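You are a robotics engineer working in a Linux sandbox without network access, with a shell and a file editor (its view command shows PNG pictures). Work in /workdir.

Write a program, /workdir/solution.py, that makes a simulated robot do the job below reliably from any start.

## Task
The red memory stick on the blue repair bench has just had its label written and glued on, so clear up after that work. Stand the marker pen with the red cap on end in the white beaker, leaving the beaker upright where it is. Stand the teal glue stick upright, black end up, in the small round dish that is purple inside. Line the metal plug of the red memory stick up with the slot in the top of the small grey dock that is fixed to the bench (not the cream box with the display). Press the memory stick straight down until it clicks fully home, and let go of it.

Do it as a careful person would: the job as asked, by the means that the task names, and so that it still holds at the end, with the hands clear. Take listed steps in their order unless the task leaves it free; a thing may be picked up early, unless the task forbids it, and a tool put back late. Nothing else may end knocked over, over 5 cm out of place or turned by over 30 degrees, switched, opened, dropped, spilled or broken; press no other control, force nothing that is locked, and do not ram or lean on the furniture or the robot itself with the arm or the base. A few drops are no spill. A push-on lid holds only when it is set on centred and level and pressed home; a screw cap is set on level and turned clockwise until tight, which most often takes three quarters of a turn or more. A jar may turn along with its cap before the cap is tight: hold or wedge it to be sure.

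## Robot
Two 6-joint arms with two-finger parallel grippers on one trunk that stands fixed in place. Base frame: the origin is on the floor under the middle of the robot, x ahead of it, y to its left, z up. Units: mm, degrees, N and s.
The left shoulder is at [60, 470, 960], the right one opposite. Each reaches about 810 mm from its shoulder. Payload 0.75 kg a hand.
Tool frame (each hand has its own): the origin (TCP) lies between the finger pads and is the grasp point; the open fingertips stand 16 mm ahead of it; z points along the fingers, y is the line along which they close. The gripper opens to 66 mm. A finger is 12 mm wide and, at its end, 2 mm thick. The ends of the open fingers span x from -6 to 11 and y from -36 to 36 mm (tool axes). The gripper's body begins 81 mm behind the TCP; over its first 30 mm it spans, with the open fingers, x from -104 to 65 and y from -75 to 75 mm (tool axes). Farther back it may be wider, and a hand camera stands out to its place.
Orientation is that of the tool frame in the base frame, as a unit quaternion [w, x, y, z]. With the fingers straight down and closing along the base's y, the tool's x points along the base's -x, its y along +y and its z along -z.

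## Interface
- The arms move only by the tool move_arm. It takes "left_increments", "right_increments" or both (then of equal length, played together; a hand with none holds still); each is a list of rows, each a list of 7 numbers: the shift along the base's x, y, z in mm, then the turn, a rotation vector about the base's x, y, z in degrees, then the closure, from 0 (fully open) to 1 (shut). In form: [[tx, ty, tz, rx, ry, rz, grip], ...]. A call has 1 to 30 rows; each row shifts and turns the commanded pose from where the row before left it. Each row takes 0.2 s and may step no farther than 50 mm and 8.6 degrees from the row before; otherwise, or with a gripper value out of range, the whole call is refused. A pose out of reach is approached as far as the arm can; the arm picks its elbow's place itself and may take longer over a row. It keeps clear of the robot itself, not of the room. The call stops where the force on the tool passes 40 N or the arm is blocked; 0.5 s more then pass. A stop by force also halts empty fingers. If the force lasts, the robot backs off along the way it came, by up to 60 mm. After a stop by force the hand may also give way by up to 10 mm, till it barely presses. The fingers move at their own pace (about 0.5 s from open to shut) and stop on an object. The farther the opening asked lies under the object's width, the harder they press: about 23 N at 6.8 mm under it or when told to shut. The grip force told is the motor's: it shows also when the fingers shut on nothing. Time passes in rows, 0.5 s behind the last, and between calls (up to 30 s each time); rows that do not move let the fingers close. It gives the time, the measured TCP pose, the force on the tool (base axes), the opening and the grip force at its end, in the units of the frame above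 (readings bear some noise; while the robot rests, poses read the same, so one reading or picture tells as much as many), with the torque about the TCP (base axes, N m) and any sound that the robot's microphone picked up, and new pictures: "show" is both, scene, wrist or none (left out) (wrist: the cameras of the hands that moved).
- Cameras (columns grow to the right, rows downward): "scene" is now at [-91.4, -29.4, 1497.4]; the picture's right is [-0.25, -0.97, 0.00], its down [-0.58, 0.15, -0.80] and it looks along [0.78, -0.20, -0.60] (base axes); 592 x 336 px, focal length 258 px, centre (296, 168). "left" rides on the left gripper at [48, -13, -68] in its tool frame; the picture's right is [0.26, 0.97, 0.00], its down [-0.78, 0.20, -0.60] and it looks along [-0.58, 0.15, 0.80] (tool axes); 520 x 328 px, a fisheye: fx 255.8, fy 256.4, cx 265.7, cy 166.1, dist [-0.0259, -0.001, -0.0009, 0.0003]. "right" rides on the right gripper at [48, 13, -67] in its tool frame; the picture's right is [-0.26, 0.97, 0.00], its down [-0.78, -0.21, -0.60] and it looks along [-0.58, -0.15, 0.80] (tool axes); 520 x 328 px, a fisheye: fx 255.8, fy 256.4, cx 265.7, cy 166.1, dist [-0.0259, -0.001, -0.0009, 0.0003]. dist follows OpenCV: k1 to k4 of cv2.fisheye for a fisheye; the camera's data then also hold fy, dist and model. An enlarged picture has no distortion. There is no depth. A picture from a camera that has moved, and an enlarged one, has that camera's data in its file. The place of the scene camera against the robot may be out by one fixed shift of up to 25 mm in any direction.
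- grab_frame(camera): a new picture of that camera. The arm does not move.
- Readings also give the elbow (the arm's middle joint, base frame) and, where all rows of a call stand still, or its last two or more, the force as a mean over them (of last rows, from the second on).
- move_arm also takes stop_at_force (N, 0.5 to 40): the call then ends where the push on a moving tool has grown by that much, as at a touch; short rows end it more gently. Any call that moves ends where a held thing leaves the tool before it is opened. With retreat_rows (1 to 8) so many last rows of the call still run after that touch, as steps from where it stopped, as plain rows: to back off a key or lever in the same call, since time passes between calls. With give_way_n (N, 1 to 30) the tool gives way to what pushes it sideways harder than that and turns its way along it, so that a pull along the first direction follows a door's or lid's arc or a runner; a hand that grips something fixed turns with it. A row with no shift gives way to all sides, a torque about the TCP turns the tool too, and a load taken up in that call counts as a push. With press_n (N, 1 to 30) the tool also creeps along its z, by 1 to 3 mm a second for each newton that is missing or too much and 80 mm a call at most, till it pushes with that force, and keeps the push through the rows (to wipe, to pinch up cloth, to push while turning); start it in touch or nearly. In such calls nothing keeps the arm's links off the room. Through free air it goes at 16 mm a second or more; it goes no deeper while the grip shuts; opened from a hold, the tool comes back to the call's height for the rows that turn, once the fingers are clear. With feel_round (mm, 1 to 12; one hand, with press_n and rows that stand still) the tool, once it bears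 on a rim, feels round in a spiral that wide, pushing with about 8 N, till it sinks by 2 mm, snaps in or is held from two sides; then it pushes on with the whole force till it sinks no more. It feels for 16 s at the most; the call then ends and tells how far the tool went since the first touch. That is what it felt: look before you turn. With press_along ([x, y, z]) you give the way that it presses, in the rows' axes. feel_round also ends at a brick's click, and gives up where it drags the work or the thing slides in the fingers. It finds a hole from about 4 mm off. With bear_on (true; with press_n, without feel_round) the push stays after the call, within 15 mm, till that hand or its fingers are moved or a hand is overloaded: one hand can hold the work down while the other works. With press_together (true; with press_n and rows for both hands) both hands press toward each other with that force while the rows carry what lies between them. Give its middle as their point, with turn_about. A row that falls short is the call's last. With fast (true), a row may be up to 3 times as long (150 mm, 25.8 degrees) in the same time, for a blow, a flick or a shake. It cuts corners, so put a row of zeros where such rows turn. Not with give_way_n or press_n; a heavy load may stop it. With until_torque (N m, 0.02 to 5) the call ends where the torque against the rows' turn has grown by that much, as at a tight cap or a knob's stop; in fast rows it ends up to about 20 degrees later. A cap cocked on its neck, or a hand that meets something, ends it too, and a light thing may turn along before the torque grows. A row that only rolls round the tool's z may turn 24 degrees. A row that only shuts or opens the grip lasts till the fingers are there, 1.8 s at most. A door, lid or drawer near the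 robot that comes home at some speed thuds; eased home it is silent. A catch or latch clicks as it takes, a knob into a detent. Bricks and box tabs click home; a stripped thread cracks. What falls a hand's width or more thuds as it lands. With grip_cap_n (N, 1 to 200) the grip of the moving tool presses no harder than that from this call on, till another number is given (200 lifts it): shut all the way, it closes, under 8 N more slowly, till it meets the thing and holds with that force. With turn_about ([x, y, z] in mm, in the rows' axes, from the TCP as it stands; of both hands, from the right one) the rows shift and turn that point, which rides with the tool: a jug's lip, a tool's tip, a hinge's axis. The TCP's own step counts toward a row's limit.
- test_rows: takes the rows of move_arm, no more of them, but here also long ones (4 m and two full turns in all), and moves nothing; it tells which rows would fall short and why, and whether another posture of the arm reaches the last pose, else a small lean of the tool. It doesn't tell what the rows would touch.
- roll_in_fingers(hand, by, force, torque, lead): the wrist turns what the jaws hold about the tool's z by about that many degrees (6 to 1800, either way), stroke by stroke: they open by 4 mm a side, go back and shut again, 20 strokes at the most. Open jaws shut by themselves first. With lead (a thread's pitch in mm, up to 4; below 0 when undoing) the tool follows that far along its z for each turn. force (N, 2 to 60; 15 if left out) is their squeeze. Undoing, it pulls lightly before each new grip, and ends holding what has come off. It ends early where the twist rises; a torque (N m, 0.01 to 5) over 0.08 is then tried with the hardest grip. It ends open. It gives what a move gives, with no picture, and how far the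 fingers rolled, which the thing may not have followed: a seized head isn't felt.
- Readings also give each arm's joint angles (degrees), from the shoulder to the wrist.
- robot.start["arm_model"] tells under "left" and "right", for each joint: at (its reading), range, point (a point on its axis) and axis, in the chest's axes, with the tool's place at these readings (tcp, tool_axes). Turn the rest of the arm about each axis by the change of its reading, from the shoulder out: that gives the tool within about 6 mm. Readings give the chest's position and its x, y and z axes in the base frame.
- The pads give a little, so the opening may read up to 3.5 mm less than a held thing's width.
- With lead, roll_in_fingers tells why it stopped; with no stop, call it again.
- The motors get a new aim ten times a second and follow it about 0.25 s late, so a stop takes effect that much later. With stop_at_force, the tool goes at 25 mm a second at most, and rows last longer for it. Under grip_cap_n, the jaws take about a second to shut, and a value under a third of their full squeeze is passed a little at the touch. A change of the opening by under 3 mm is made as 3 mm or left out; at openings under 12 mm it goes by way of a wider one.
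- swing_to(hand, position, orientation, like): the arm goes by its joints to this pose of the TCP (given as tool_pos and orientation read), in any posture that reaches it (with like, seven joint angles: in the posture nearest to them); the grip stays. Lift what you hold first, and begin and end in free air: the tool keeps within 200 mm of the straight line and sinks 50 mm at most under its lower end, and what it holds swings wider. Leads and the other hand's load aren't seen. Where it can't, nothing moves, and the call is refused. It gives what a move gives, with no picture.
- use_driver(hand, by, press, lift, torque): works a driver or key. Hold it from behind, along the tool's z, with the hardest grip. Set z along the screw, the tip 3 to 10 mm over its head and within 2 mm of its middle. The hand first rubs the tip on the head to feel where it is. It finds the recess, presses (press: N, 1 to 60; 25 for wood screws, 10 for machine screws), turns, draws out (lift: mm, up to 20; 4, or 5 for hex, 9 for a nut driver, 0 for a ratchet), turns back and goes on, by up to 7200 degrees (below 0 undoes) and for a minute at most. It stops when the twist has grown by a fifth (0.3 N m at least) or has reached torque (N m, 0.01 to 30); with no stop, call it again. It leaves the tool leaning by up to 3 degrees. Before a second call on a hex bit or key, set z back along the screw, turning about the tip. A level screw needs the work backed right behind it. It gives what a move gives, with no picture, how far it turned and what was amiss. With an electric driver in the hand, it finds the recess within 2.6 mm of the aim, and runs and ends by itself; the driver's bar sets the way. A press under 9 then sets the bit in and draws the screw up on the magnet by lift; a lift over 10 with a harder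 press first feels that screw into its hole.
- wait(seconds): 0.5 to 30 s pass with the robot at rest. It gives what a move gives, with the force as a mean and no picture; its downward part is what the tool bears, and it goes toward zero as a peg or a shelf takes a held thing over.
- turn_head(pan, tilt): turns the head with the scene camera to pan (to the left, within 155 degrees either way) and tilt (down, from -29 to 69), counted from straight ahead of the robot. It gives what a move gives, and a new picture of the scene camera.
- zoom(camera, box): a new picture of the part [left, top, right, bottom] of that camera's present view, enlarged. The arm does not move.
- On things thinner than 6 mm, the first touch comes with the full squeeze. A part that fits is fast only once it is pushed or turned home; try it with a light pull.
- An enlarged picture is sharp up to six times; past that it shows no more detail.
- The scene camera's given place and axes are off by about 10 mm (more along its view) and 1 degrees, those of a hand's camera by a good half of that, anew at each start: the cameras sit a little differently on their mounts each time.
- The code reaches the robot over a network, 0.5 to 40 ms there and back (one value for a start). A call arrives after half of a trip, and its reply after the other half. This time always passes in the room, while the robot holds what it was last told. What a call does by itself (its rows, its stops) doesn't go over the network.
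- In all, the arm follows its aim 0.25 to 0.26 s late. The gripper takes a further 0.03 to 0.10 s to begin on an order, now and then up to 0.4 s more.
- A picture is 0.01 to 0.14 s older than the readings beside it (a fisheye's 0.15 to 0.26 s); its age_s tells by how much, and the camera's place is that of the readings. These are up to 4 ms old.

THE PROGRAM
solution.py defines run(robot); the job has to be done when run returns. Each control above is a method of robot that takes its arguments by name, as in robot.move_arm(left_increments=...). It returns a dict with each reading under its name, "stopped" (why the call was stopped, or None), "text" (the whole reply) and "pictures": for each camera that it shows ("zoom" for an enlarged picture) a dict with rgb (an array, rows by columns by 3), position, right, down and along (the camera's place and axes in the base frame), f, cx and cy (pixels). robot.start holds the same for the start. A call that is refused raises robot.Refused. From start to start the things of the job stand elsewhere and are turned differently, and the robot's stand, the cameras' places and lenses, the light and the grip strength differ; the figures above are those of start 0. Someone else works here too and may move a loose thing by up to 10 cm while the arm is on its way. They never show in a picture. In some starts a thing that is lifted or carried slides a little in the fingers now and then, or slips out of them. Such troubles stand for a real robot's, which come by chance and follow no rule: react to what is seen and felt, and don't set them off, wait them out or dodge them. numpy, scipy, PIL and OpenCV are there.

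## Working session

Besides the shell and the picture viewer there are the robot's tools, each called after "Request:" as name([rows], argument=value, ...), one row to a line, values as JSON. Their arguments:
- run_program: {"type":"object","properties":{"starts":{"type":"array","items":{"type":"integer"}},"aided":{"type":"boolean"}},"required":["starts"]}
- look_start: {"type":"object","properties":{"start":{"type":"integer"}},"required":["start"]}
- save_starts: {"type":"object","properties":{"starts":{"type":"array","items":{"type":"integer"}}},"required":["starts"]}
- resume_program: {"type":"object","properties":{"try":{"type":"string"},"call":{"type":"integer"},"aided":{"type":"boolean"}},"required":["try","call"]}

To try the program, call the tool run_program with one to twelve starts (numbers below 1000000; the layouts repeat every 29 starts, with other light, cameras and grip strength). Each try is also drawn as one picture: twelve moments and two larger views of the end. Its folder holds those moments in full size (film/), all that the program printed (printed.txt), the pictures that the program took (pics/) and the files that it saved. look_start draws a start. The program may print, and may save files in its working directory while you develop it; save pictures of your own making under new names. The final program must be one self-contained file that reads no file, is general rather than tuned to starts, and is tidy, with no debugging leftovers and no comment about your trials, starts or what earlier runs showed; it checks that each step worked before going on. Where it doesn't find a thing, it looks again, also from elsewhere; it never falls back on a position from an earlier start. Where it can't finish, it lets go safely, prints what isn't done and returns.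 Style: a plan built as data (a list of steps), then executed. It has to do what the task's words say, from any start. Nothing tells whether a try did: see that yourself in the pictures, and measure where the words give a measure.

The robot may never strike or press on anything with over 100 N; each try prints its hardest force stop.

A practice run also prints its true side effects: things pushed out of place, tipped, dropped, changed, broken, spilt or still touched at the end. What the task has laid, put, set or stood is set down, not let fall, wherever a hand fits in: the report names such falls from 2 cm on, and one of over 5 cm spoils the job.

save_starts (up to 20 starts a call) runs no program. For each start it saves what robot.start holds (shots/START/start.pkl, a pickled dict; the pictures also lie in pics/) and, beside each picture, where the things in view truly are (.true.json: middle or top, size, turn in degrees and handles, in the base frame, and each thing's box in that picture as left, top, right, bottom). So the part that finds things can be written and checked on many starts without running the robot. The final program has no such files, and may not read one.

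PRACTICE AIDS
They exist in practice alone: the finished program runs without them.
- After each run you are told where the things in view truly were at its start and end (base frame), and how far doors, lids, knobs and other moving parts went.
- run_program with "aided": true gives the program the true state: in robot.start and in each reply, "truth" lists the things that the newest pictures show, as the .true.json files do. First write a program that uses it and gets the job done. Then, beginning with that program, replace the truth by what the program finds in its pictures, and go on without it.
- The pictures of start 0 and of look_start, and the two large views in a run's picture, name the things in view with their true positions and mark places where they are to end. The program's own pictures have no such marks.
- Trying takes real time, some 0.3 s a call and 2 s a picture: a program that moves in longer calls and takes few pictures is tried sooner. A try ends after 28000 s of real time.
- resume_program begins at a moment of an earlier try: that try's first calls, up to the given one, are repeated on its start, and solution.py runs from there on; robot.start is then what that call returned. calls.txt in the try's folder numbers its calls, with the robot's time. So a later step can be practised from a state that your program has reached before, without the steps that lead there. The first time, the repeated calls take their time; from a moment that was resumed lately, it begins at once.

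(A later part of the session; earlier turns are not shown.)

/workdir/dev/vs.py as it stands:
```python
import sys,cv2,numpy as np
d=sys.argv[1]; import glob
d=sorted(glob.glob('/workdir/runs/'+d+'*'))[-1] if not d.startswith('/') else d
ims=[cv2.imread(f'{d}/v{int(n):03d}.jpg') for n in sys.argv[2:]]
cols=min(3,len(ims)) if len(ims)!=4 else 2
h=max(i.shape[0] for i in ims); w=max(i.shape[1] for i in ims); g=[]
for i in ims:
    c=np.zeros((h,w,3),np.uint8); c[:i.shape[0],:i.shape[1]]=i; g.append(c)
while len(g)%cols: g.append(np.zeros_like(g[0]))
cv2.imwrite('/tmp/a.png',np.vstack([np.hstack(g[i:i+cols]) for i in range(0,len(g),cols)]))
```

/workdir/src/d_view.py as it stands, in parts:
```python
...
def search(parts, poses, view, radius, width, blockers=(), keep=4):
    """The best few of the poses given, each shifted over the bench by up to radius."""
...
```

View /tmp/a.png

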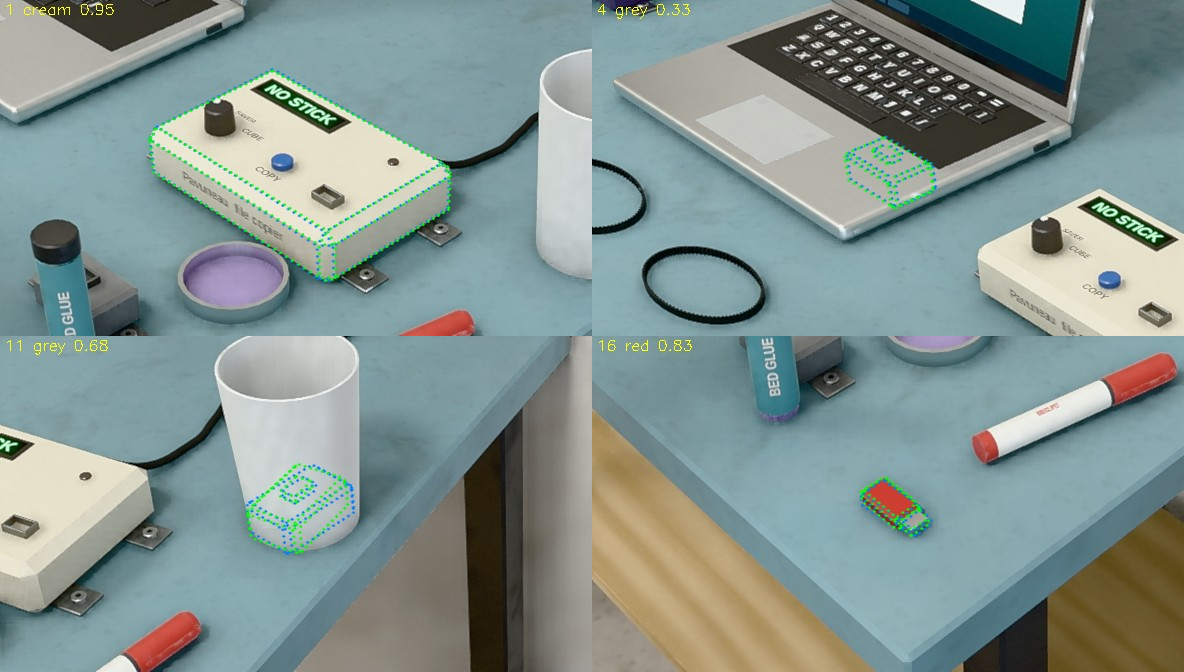

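```bash
cd /workdir; grep -n "pop" -B40 -A30 runs/019_start46/log.txt | cut -c1-220
```

```text
200-  line err [ 1.  -1.1  4.3] [-0.5 -0.2 -0.1] op 16.9 F [2.9 0.1 5.9] jr 15
201- plug_offset left #104
202-   locate v043 grey 2 like 0.81 d [0.6 0.3 0.3] [-0.  -0.   0.1]
203-  inspect_hold left #105
204-    locate v044 red 2 like 0.96 d [-0.  -0.   0.1] [0.2 0.6 0. ]
205-   hold: tool at [ 1.7 17.1 21. ] z [-0.11, -0.86, -0.5] op 16.9 est [543.2 115.5 950.2] true (array([552., 126., 950.]), 45.0, 0)
206-  offset [ 0.4 -1.6  4.7]
207-  line err [ 0.  -0.9 -2.5] [0.1 0.4 0.1] op 16.9 F [-1.7  0.4 -7.9] jr 15
208- inspect_hold left #106
209-   locate v045 red 2 like 0.95 d [ 0.2  0.1 -0.2] [0.  0.1 0.3]
210-  hold: tool at [ 1.6 16.9 21. ] z [-0.11, -0.86, -0.49] op 16.9 est [543.  114.9 959.5] true (array([552., 125., 960.]), 45.0, 1)
211- plug_offset left #107
212-   locate v046 grey 2 like 0.76 d [-0.5 -0.2 -0.5] [ 0.  0. -0.]
213-  inspect_hold left #108
214-    locate v047 red 2 like 0.95 d [-0.1 -0.   0. ] [0.  0.  0.1]
215-   hold: tool at [ 1.6 17.  20.9] z [-0.11, -0.86, -0.49] op 16.9 est [543.5 115.1 960.1] true (array([552., 125., 960.]), 45.0, 1)
216-  offset [ 0.7 -1.9 14.6]
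217-  line err [-0.9 -1.1  1.9] [-0.3 -0.3 -0.4] op 16.9 F [ 5.4 -2.1  2.8] jr 15
218-  line err [-0.4  0.7  0.3] [0.1 0.1 0.3] op 16.9 F [-12.5   6.4  -0.7] jr 14
219- plug_offset left #110
220-   locate v048 grey 2 like 0.83 d [0.3 0.1 0.6] [ 0.  -0.1  0.1]
221-  inspect_hold left #111
222-    locate v049 red 2 like 0.95 d [ 0.  -0.2  0. ] [ 0.2 -1.   0.1]
223-   hold: tool at [ 1.8 16.6 21.2] z [-0.11, -0.85, -0.51] op 16.9 est [541.8 117.7 953.7] true (array([551., 128., 954.]), 45.0, 1)
224-  offset [-0.7  0.3  8.2]
225-  line err [ 0.8 -0.1  1.5] [-0.1 -0.2 -0.3] op 16.9 F [-16.6   7.7   1.3] jr 14
226- plug_offset left #112
227-   locate v050 grey 2 like 0.8 d [ 0.2  0.1 -0.1] [ 0.1 -0.  -0.1]
228-  inspect_hold left #113
229-    locate v051 red 2 like 0.96 d [-0.1  0.2  0. ] [ 0.1  1.3 -0. ]
230-   hold: tool at [ 1.6 17.2 20.8] z [-0.11, -0.87, -0.49] op 16.9 est [543.5 116.9 947.7] true (array([552., 127., 948.]), 45.0, 1)
231-  offset [0.6 0.1 2.2]
232- press_home left #113
233-  push at [533.3 130.  968.4] F [3.1 0.  6. ] (array([552., 127., 947.]), 44.0, 2)
234-  push at [533.6 130.2 967.8] F [ 8.4 -2.4  7. ] (array([552., 127., 947.]), 44.0, 1)
235-  push at [533.2 130.5 967.6] F [ 9.8 -2.9  8.7] (array([552., 127., 947.]), 44.0, 1)
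236-  push at [532.2 131.5 967.4] F [12.4 -5.2 12.8] (array([551., 128., 947.]), 44.0, 1)
237-  TEXT heard: snap
238-  push at [531.4 132.  966.4] F [ 7.5 -5.7 13.4] (array([551., 128., 946.]), 43.0, 2)
239-  push at [531.5 131.9 966.2] F [ 6.5 -2.1 15.4] (array([551., 128., 946.]), 43.0, 2)
240:  TEXT heard: pop
241-  push at [532.  131.6 967.4] F [-0.9 -0.4 -1. ] (array([552., 128., 947.]), 43.0, 2)
242- let_go left #120
243-   line err [ 0.5  0.8 -1.1] [ 0.2  0.2 -0.1] op 30.8 F [-0.5 -2.  -8.7] jr 15
244-  locate v052 red 2 like 0.99 d [-1.1 -0.5  0.9] [-0.1  0.  -4. ]
245-clear_hands #123
246- travel left #123
247-  q [ -0.1 -24.1 101.5  -1.2 100.8   1.1] err [-0.3 -0.9 -1.2 -1.1 -0.   0.9] op 30.8
248-review #124
249- survey #124
250-   locate v053 white 1 like 1.0 d [ 0.  -0.1 -0. ] [-0.2 -0.4  1.1]
251-   locate v054 purple 2 like 0.94 d [ 0.1  0.  -0.2] [0.1 0.1 9.5]
252-  unseen [] {'eaker': [652, -225, 960], 'dish': [502, 17, 906]}
253-  locate v055 teal 3 like 0.84 d [-3.3  0.6 -0. ] [ 0.  -0.  -2.7]
254- survey #128
255-  unseen [] {}
256- left [] unseen []
257-END calls 128 cpu 37.09
```

```bash
cd /workdir; grep -n "heard: snap" -B14 -A40 runs/019_start35/log.txt | cut -c1-220
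```

```text
271-    locate v054 red 2 like 0.93 d [0.1 0.  0.1] [ 0.1  1.1 -0.1]
272-   hold: tool at [ 1.  15.  20.2] z [-0.09, -0.9, -0.43] op 17.3 est [554.2 191.3 954.8] true (array([551., 198., 955.]), 44.0, 1)
273-  offset [-0.7 -0.2  9.3]
274-  line err [-0.   0.4  1.3] [0.  0.3 0. ] op 17.3 F [-1.9  1.   6.1] jr 19
275- plug_offset left #139
276-   locate v055 grey 2 like 0.76 d [-0.8 -0.5  0.1] [-0.   0.1 -0.2]
277-  inspect_hold left #140
278-    locate v056 red 2 like 0.96 d [-0.  -0.4  0.3] [ 1.3 -2.4  0.2]
279-   hold: tool at [ 0.9 14.4 20.9] z [-0.07, -0.88, -0.46] op 17.3 est [555.1 192.1 947.1] true (array([552., 199., 947.]), 44.0, 1)
280-  offset [ 0.8 -0.3  1.6]
281- press_home left #140
282-  push at [546.  202.9 967.7] F [1.5 1.  4.8] (array([552., 198., 947.]), 45.0, 1)
283-  push at [546.  202.6 967.7] F [3.1 1.4 8.2] (array([552., 198., 947.]), 46.0, 1)
284-  push at [545.8 202.6 967.6] F [ 5.8 -3.1 13.1] (array([551., 198., 947.]), 45.0, 1)
285:  TEXT heard: snap
286-  push at [545.2 203.  966.7] F [11.5 -3.7 13.9] (array([552., 198., 946.]), 45.0, 0)
287-  push at [545.1 203.1 966.6] F [ 8.3 -4.3 14.3] (array([551., 198., 946.]), 45.0, 0)
288-  push at [545.2 202.8 966.9] F [-5.1  2.9 -3.2] (array([552., 198., 946.]), 45.0, 0)
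289- let_go left #146
290-   line err [ 2.   0.6 -0.8] [-0.3 -0.3  0.3] op 30.3 F [ 0.8 -2.6 -8.6] jr 16
291-  locate v057 red 2 like 0.26 d [0.6 0.3 1.2] [-2.7 -2.6 -0. ]
292- TROUBLE the memory stick is not seen standing in the dock
293-clear_hands #149
294- travel left #149
295-  q [ 20.6   1.6  64.   -1.2 112.2  50.3] err [ 0.6 -1.1  0.3 -1.2 -1.9  1.3] op 30.3
296-review #150
297- survey #150
298-   locate v058 white 1 like 0.98 d [0. 0. 0.] [-0.2 -0.5  3.5]
299-   locate v059 purple 2 like 0.92 d [ 0.  -0.  -0.1] [-0.   0.2 -1.1]
300-  unseen [] {'eaker': [651, -180, 960], 'dish': [552, 109, 906]}
301-  locate v060 teal 3 like 0.8 d [-3.2 -1.8 -0.1] [-0.1 -0.1 -0.9]
302- survey #154
303-   locate v061 red 2 like 0.92 d [-1.  -0.7 -0. ] [ 0.1  0.1 -1.2]
304-  unseen [] {'stick': [554, 191, 909]}
305- left ['stick'] unseen []
306-carry_out stick #156
307- best_way stick #156
308-  -> None
309- better_place stick #156
310-  -> None None
311- TROUBLE no hand can take the memory stick so as to press the memory stick into the dock
312-clear_hands #156
313-review #156
314- survey #156
315-   locate v062 white 1 like 0.98 d [0. 0. 0.] [-0.2 -0.5  3.5]
316-   locate v063 purple 2 like 0.91 d [-0.  -0.  -0.1] [-0.   0.1 -0.4]
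317-  unseen [] {'eaker': [651, -180, 960], 'dish': [552, 109, 906]}
318-  locate v064 teal 3 like 0.82 d [-3.1 -1.8 -0.1] [-0.2 -0.   5.3]
319- survey #160
320-   locate v065 red 2 like 0.0 d [0. 0. 0.] [0. 0. 0.]
321-   locate v066 red 2 like 0.76 d [1.8 1.6 0. ] [ 0.  -0.  -2.5]
322-  unseen [] {'stick': [607, 209, 909]}
323- left ['stick'] unseen []
324-carry_out stick #164
325- best_way stick #164
```

```bash
cd /workdir; python3 dev/vs.py 019_start35 56 57 61 66; ls runs/019_start35/film; python3 - <<'E'
import cv2,glob,numpy as np
a=cv2.imread('/tmp/a.png'); b=cv2.imread('/workdir/runs/019_start46/v052.jpg'); 
f=sorted(glob.glob('/workdir/runs/019_start46/film/*'))[-1]; c=cv2.imread(f); print(f,c.shape,a.shape,b.shape)
E
```

```text
00_0s.png
01_12s.png
02_44s.png
03_66s.png
04_92s.png
05_111s.png
06_137s.png
07_162s.png
08_203s.png
09_238s.png
10_263s.png
11_303s.png
/workdir/runs/019_start46/film/11_171s.png (400, 640, 3) (1040, 1184, 3) (520, 520, 3)
```

View /tmp/a.png

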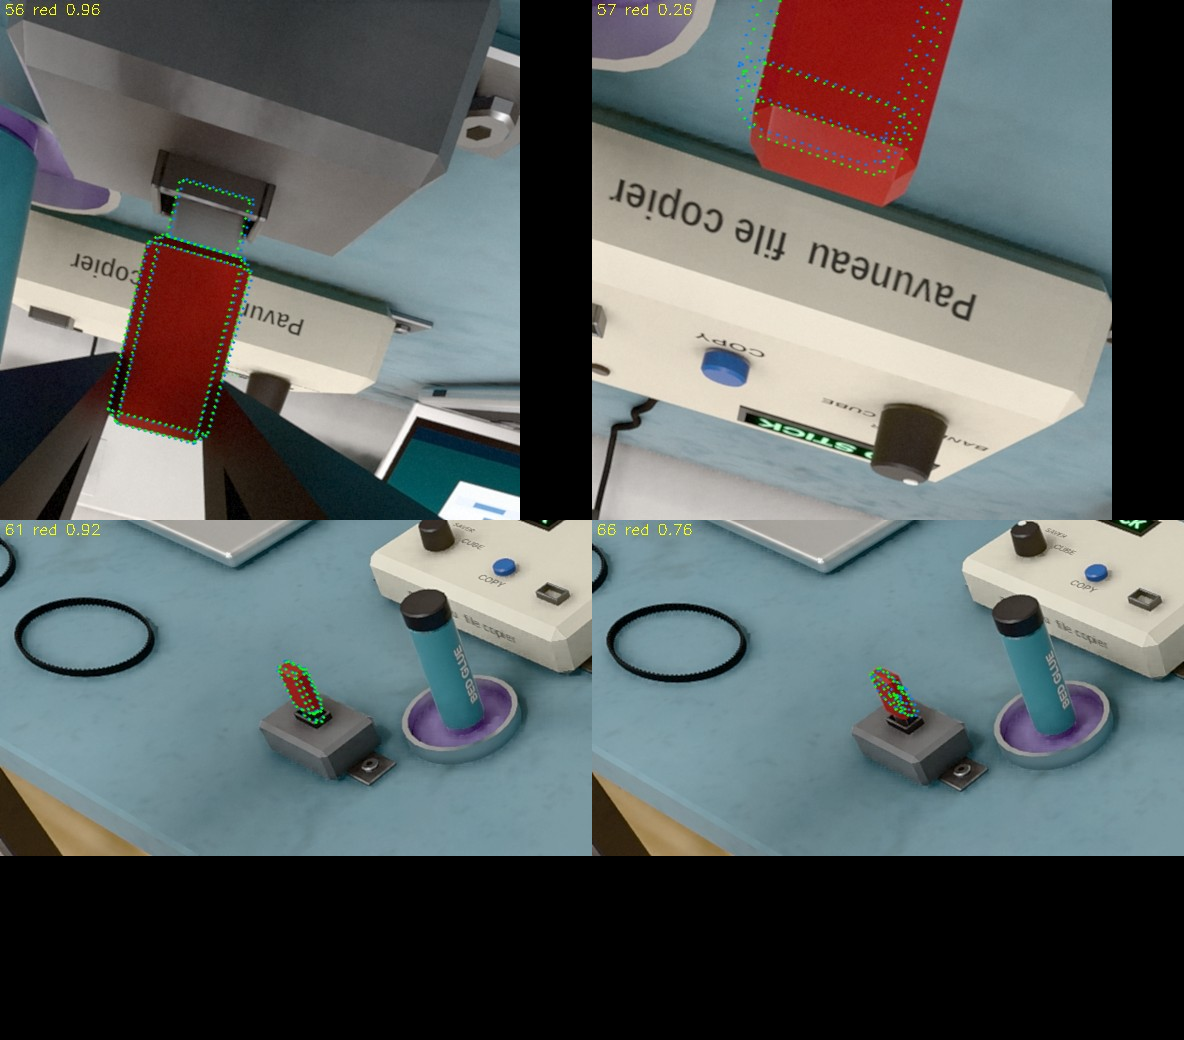

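```bash
cd /workdir; ls runs | tr '\n' ' '; echo; grep -H "TROUBLE\|heard" runs/01[4-9]*/log.txt | grep -v "heard: snap" | cut -c1-200 | uniq -c; sed -n 1,60p runs/019_start46/log.txt | cut -c1-200
```

```text
003_start1 004_start0 005_start16 006_start16 007_start16 008_start16 008_start3 008_start5 009_start17 010_start12 010_start20 010_start22 010_start23 010_start26 010_start3 011_start12 011_start20 011_start23 011_start3 012_start0 012_start22 012_start3 012_start5 013_start22 013_start5 014_start0 015_start0 016_start0 017_start10 017_start19 017_start22 017_start5 018_start5 019_start30 019_start35 019_start37 019_start43 019_start46 019_start48 019_start50 019_start51 
      1 runs/017_start19/log.txt:  TROUBLE the hand camera does not show the plug and the slot clearly
      1 runs/017_start19/log.txt:   TROUBLE the left arm was stopped: stopped in row 4 (left hand): the force on the tool passed its limit at 43 N (the readings are from after the stop); the commanded pose is
      1 runs/017_start5/log.txt:  TROUBLE the marker pen is not between the fingers
      1 runs/017_start5/log.txt:   TEXT heard: thud
      1 runs/019_start35/log.txt: TROUBLE the memory stick is not seen standing in the dock
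      1 runs/019_start35/log.txt: TROUBLE no hand can take the memory stick so as to press the memory stick into the dock
      5 runs/019_start35/log.txt:   TROUBLE the memory stick is not where it was
      1 runs/019_start46/log.txt:  TEXT heard: pop
      7 runs/019_start50/log.txt: TROUBLE no hand can take the memory stick so as to press the memory stick into the dock
clear_hands #0
 travel left #0
  q [ -0.  -23.5 102.9   0.  100.9   0.1] err [-0.2 -0.3  0.1  0.1  0.1 -0.2] op 66.0
 travel right #1
  q [  0.1 -23.5 102.8  -0.1 100.9   0.2] err [ 0.1 -0.4  0.1  0.   0.1 -0. ] op 66.0
review #2
 survey #2
   locate v001 cream 1 like 0.96 d [-29.1   3.5  26.1] [ 0.1 -0.1 -1.6]
   locate v002 white 1 like 0.99 d [-0.4  0.2 -0.1] [ 0.2  0.5 -2.2]
   locate v003 purple 2 like 0.95 d [ 0.5 -0.  -0.2] [0.  0.1 1.2]
   locate v004 grey 2 like 0.83 d [-0.3 -0.3  0. ] [-0.1  0.1  0.2]
  unseen [] {'eaker': [653, -226, 960], 'dish': [502, 17, 906], 'dock': [543, 117, 915]}
 survey #8
   locate v005 red 3 like 0.94 d [ 0.6 -0.6 -0. ] [-0.  -0.1  0. ]
   locate v006 teal 3 like 0.8 d [-0.7  0.2 -0.1] [ 0.1 -0.1 -2.7]
   locate v007 red 2 like 0.87 d [ 0.6 -0.2 -0. ] [-0.   0.  -1.7]
  unseen [] {'r pen': [471, -43, 909], 'stick': [408, 41, 904]}
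  cpu 3.86
 left ['pen', 'glue', 'stick'] unseen []
carry_out pen #13
 best_way pen #13
  -> grip(right m2.97 op34 at[-2.4  9.6 59.7] z[0.21, -0.84, -0.5] x[0.12, -0.49, 0.87])
  cpu 4.03
 look_over grip(right m2.97 op34 at[-2.4  9.6 59.7] z[0.21, -0.84, -0.5] x[0.12, -0.49, 0.87]) marker pen #13
  look_at right #13
   travel right #13
    q [  24.    48.2   26.9   33.9  101.9 -103.8] err [-0.3  2.6 -2.   0.6  1.3  0.4] op 66.0
   take_bearings right #14
     locate v008 cream 14 like 0.76 d [ 5.7  7.3 -5.6] [-1.7  1.4 -0.8]
    bias [ -6.2 -10.8   0.4] [ 1.7 -1.4  0.8]
  sight right marker pen #15
    locate v009 red 3 like 0.84 d [ 0.6 -0.9  0.6] [0.1 0.1 0.3]
 best_way pen #16
  -> grip(right m2.72 op34 at[-3.9 10.3 60.3] z[0.31, -0.81, -0.5] x[0.18, -0.47, 0.87])
  cpu 3.42
 pick grip(right m2.72 op34 at[-3.9 10.3 60.3] z[0.31, -0.81, -0.5] x[0.18, -0.47, 0.87]) marker pen #16
  travel right #17
   q [  27.9   44.5   52.4   33.8   77.4 -115. ] err [ 0.1  0.9  2.1 -0.2 -0.8 -0.8] op 34.0
  sight right marker pen #18
    locate v010 red 3 like 0.78 d [ 0.3  0.3 -0.5] [0.2 0.3 0.2]
   line err [-0.4  0.3  0.8] [-0.  -0.   0.2] op 34.0 F [-18.6 -11.5  -0.8] jr 20
  sight right marker pen #20
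    locate v011 red 3 like 0.79 d [ 0.4 -0.8  1. ] [ 0.2  0.1 -0.3]
   line err [ 0.3 -0.2  1. ] [-0.1 -0.2 -0.3] op 34.0 F [2.8 1.  4.5] jr 20
   line err [1.  0.6 0.7] [ 0.2  0.  -0.4] op 22.0 F [-8.  -5.3  1.5] jr 19
   line err [-0.8 -0.6  0.7] [-0.   0.1  0.3] op 21.8 F [ 4.5  1.9 -2.6] jr 19
   line err [ 0.5  0.8 -5.5] [-0.1  0.5 -0. ] op 17.5 F [-1.8 -1.7 -6.8] jr 19
  inspect_hold right #27
    locate v012 red 3 like 0.8 d [-2.2 -0.1  0.9] [ 0.2 -1.7 -1.3]
   hold: tool at [-5.6 12.7 62. ] z [0.31, -0.82, -0.48] op 17.5 est [470.8 -42.3 948.8] true (array([481., -34., 950.]), -47.0, 4)
 bring_over pen right #28
  best_seat pen right #28
   -> m1.57 tool z [0.88, 0.08, -0.48] x [0.48, 0.03, 0.88]
  travel right #28
   q [  30.7   26.4   48.1  -29.5   52.1 -148.2] err [ 0.3 -0.3 -0.4  0.3  0.5 -0.8] op 17.6
  inspect_hold right #29
    locate v013 red 3 like 0.77 d [ 0.6 -0.8 -0.2] [0.9 0.8 0.3]
   hold: tool at [-5.3 12.  61.5] z [0.29, -0.82, -0.49] op 17.6 est [ 650.  -222.7 1120.9] true (array([ 655., -215., 1127.]), 92.0, 91)
  watch right beaker #30
   sight right beaker #30
```

```bash
cd /workdir; echo bearings; grep -h -A1 "take_bearings" runs/01[6-9]*/log.txt | grep locate | awk '{print $6}' | sort -n | tr '\n' ' '; echo; echo sights; grep -h -A1 " sight " runs/01[6-9]*/log.txt | grep locate | awk '{k=$3 $4; a[k]=a[k]" "$6} END{for(k in a) print k, a[k]}' | while read k rest; do echo $k $(echo $rest | tr ' ' '\n' | sort -n | head -14 | tr '\n' ' '); done; echo holds;  grep -h -A1 "inspect_hold" runs/01[6-9]*/log.txt | grep locate | awk '{k=$3 $4; a[k]=a[k]" "$6} END{for(k in a) print k, a[k]}' | while read k rest; do echo $k $(echo $rest | tr ' ' '\n' | sort -n | head -14 | tr '\n' ' '); done; echo dock; grep -h -A1 "plug_offset" runs/01[6-9]*/log.txt |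 grep locate | awk '{print $6}' | sort -n | tr '\n' ' '; echo; python3 - <<'E'
import glob,re,numpy as np
F=[]
for f in glob.glob('/workdir/runs/01[6-9]*/log.txt'):
    for l in open(f):
        m=re.search(r'line err.* F \[([^\]]*)\] jr (\S+)',l)
        if m: F.append((np.linalg.norm([float(x) for x in m[1].split()]),int(m[2]),f.split('/')[3]))
F.sort(reverse=True); print(len(F),[(round(a),b,c) for a,b,c in F[:25]])
E
```

```text
bearings
0.34 0.54 0.59 0.59 0.6 0.61 0.62 0.63 0.67 0.67 0.67 0.68 0.68 0.7 0.71 0.71 0.72 0.73 0.73 0.73 0.73 0.74 0.74 0.74 0.74 0.75 0.75 0.75 0.75 0.75 0.76 0.76 0.76 0.76 0.76 0.76 0.76 0.77 0.77 0.77 0.77 0.77 0.77 0.77 0.77 0.77 0.77 0.78 0.78 0.79 0.79 0.79 0.79 0.79 0.8 0.8 0.8 0.8 0.8 0.8 0.81 0.82 0.82 0.82 0.82 0.82 0.83 0.84 0.84 0.84 0.84 0.85 0.85 0.85 0.86 0.86 0.87 
sights
red2 0.01 0.12 0.39 0.41 0.42 0.61 0.76 0.83 0.84 0.86 0.9 0.9 0.9 0.91
purple2 0.87 0.92 0.93 0.93 0.94 0.94 0.94 0.95 0.95 0.95 0.95 0.97
red3 0.77 0.78 0.79 0.79 0.8 0.8 0.8 0.82 0.83 0.83 0.84 0.84 0.84 0.85
white1 0.96 0.97 0.98 0.98 0.99 0.99 0.99 0.99 0.99 0.99 0.99
teal3 0.7 0.71 0.72 0.73 0.74 0.74 0.75 0.75 0.77 0.79 0.8 0.81 0.81 0.82
holds
red2 0.6 0.67 0.7 0.76 0.8 0.81 0.83 0.83 0.83 0.85 0.85 0.85 0.85 0.85
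red3 0.51 0.61 0.66 0.67 0.69 0.69 0.7 0.72 0.72 0.74 0.74 0.75 0.75 0.75
teal3 0.67 0.68 0.69 0.7 0.71 0.71 0.73 0.73 0.74 0.74 0.75 0.76 0.76 0.76
dock
0.47 0.61 0.62 0.62 0.64 0.67 0.7 0.71 0.71 0.72 0.73 0.73 0.73 0.74 0.76 0.76 0.76 0.76 0.76 0.77 0.77 0.77 0.78 0.78 0.79 0.79 0.79 0.79 0.79 0.79 0.79 0.79 0.8 0.8 0.81 0.81 0.81 0.81 0.81 0.81 0.81 0.81 0.81 0.82 0.82 0.82 0.82 0.82 0.83 0.83 0.83 0.83 0.83 0.83 0.84 0.84 0.84 0.86 
427 [(37, 10, '017_start10'), (37, 16, '019_start37'), (36, 15, '019_start37'), (35, 16, '017_start10'), (35, 13, '019_start43'), (35, 2, '019_start37'), (34, 19, '019_start43'), (34, 16, '017_start10'), (34, 21, '019_start37'), (33, 20, '019_start43'), (33, 19, '017_start19'), (33, 17, '019_start35'), (33, 24, '019_start37'), (32, 19, '019_start43'), (32, 30, '019_start46'), (32, 24, '019_start30'), (32, 24, '019_start30'), (32, 15, '019_start35'), (32, 28, '019_start48'), (32, 19, '019_start30'), (32, 16, '017_start10'), (32, 18, '019_start48'), (31, 9, '017_start19'), (31, 17, '017_start10'), (31, 21, '019_start43')]
```

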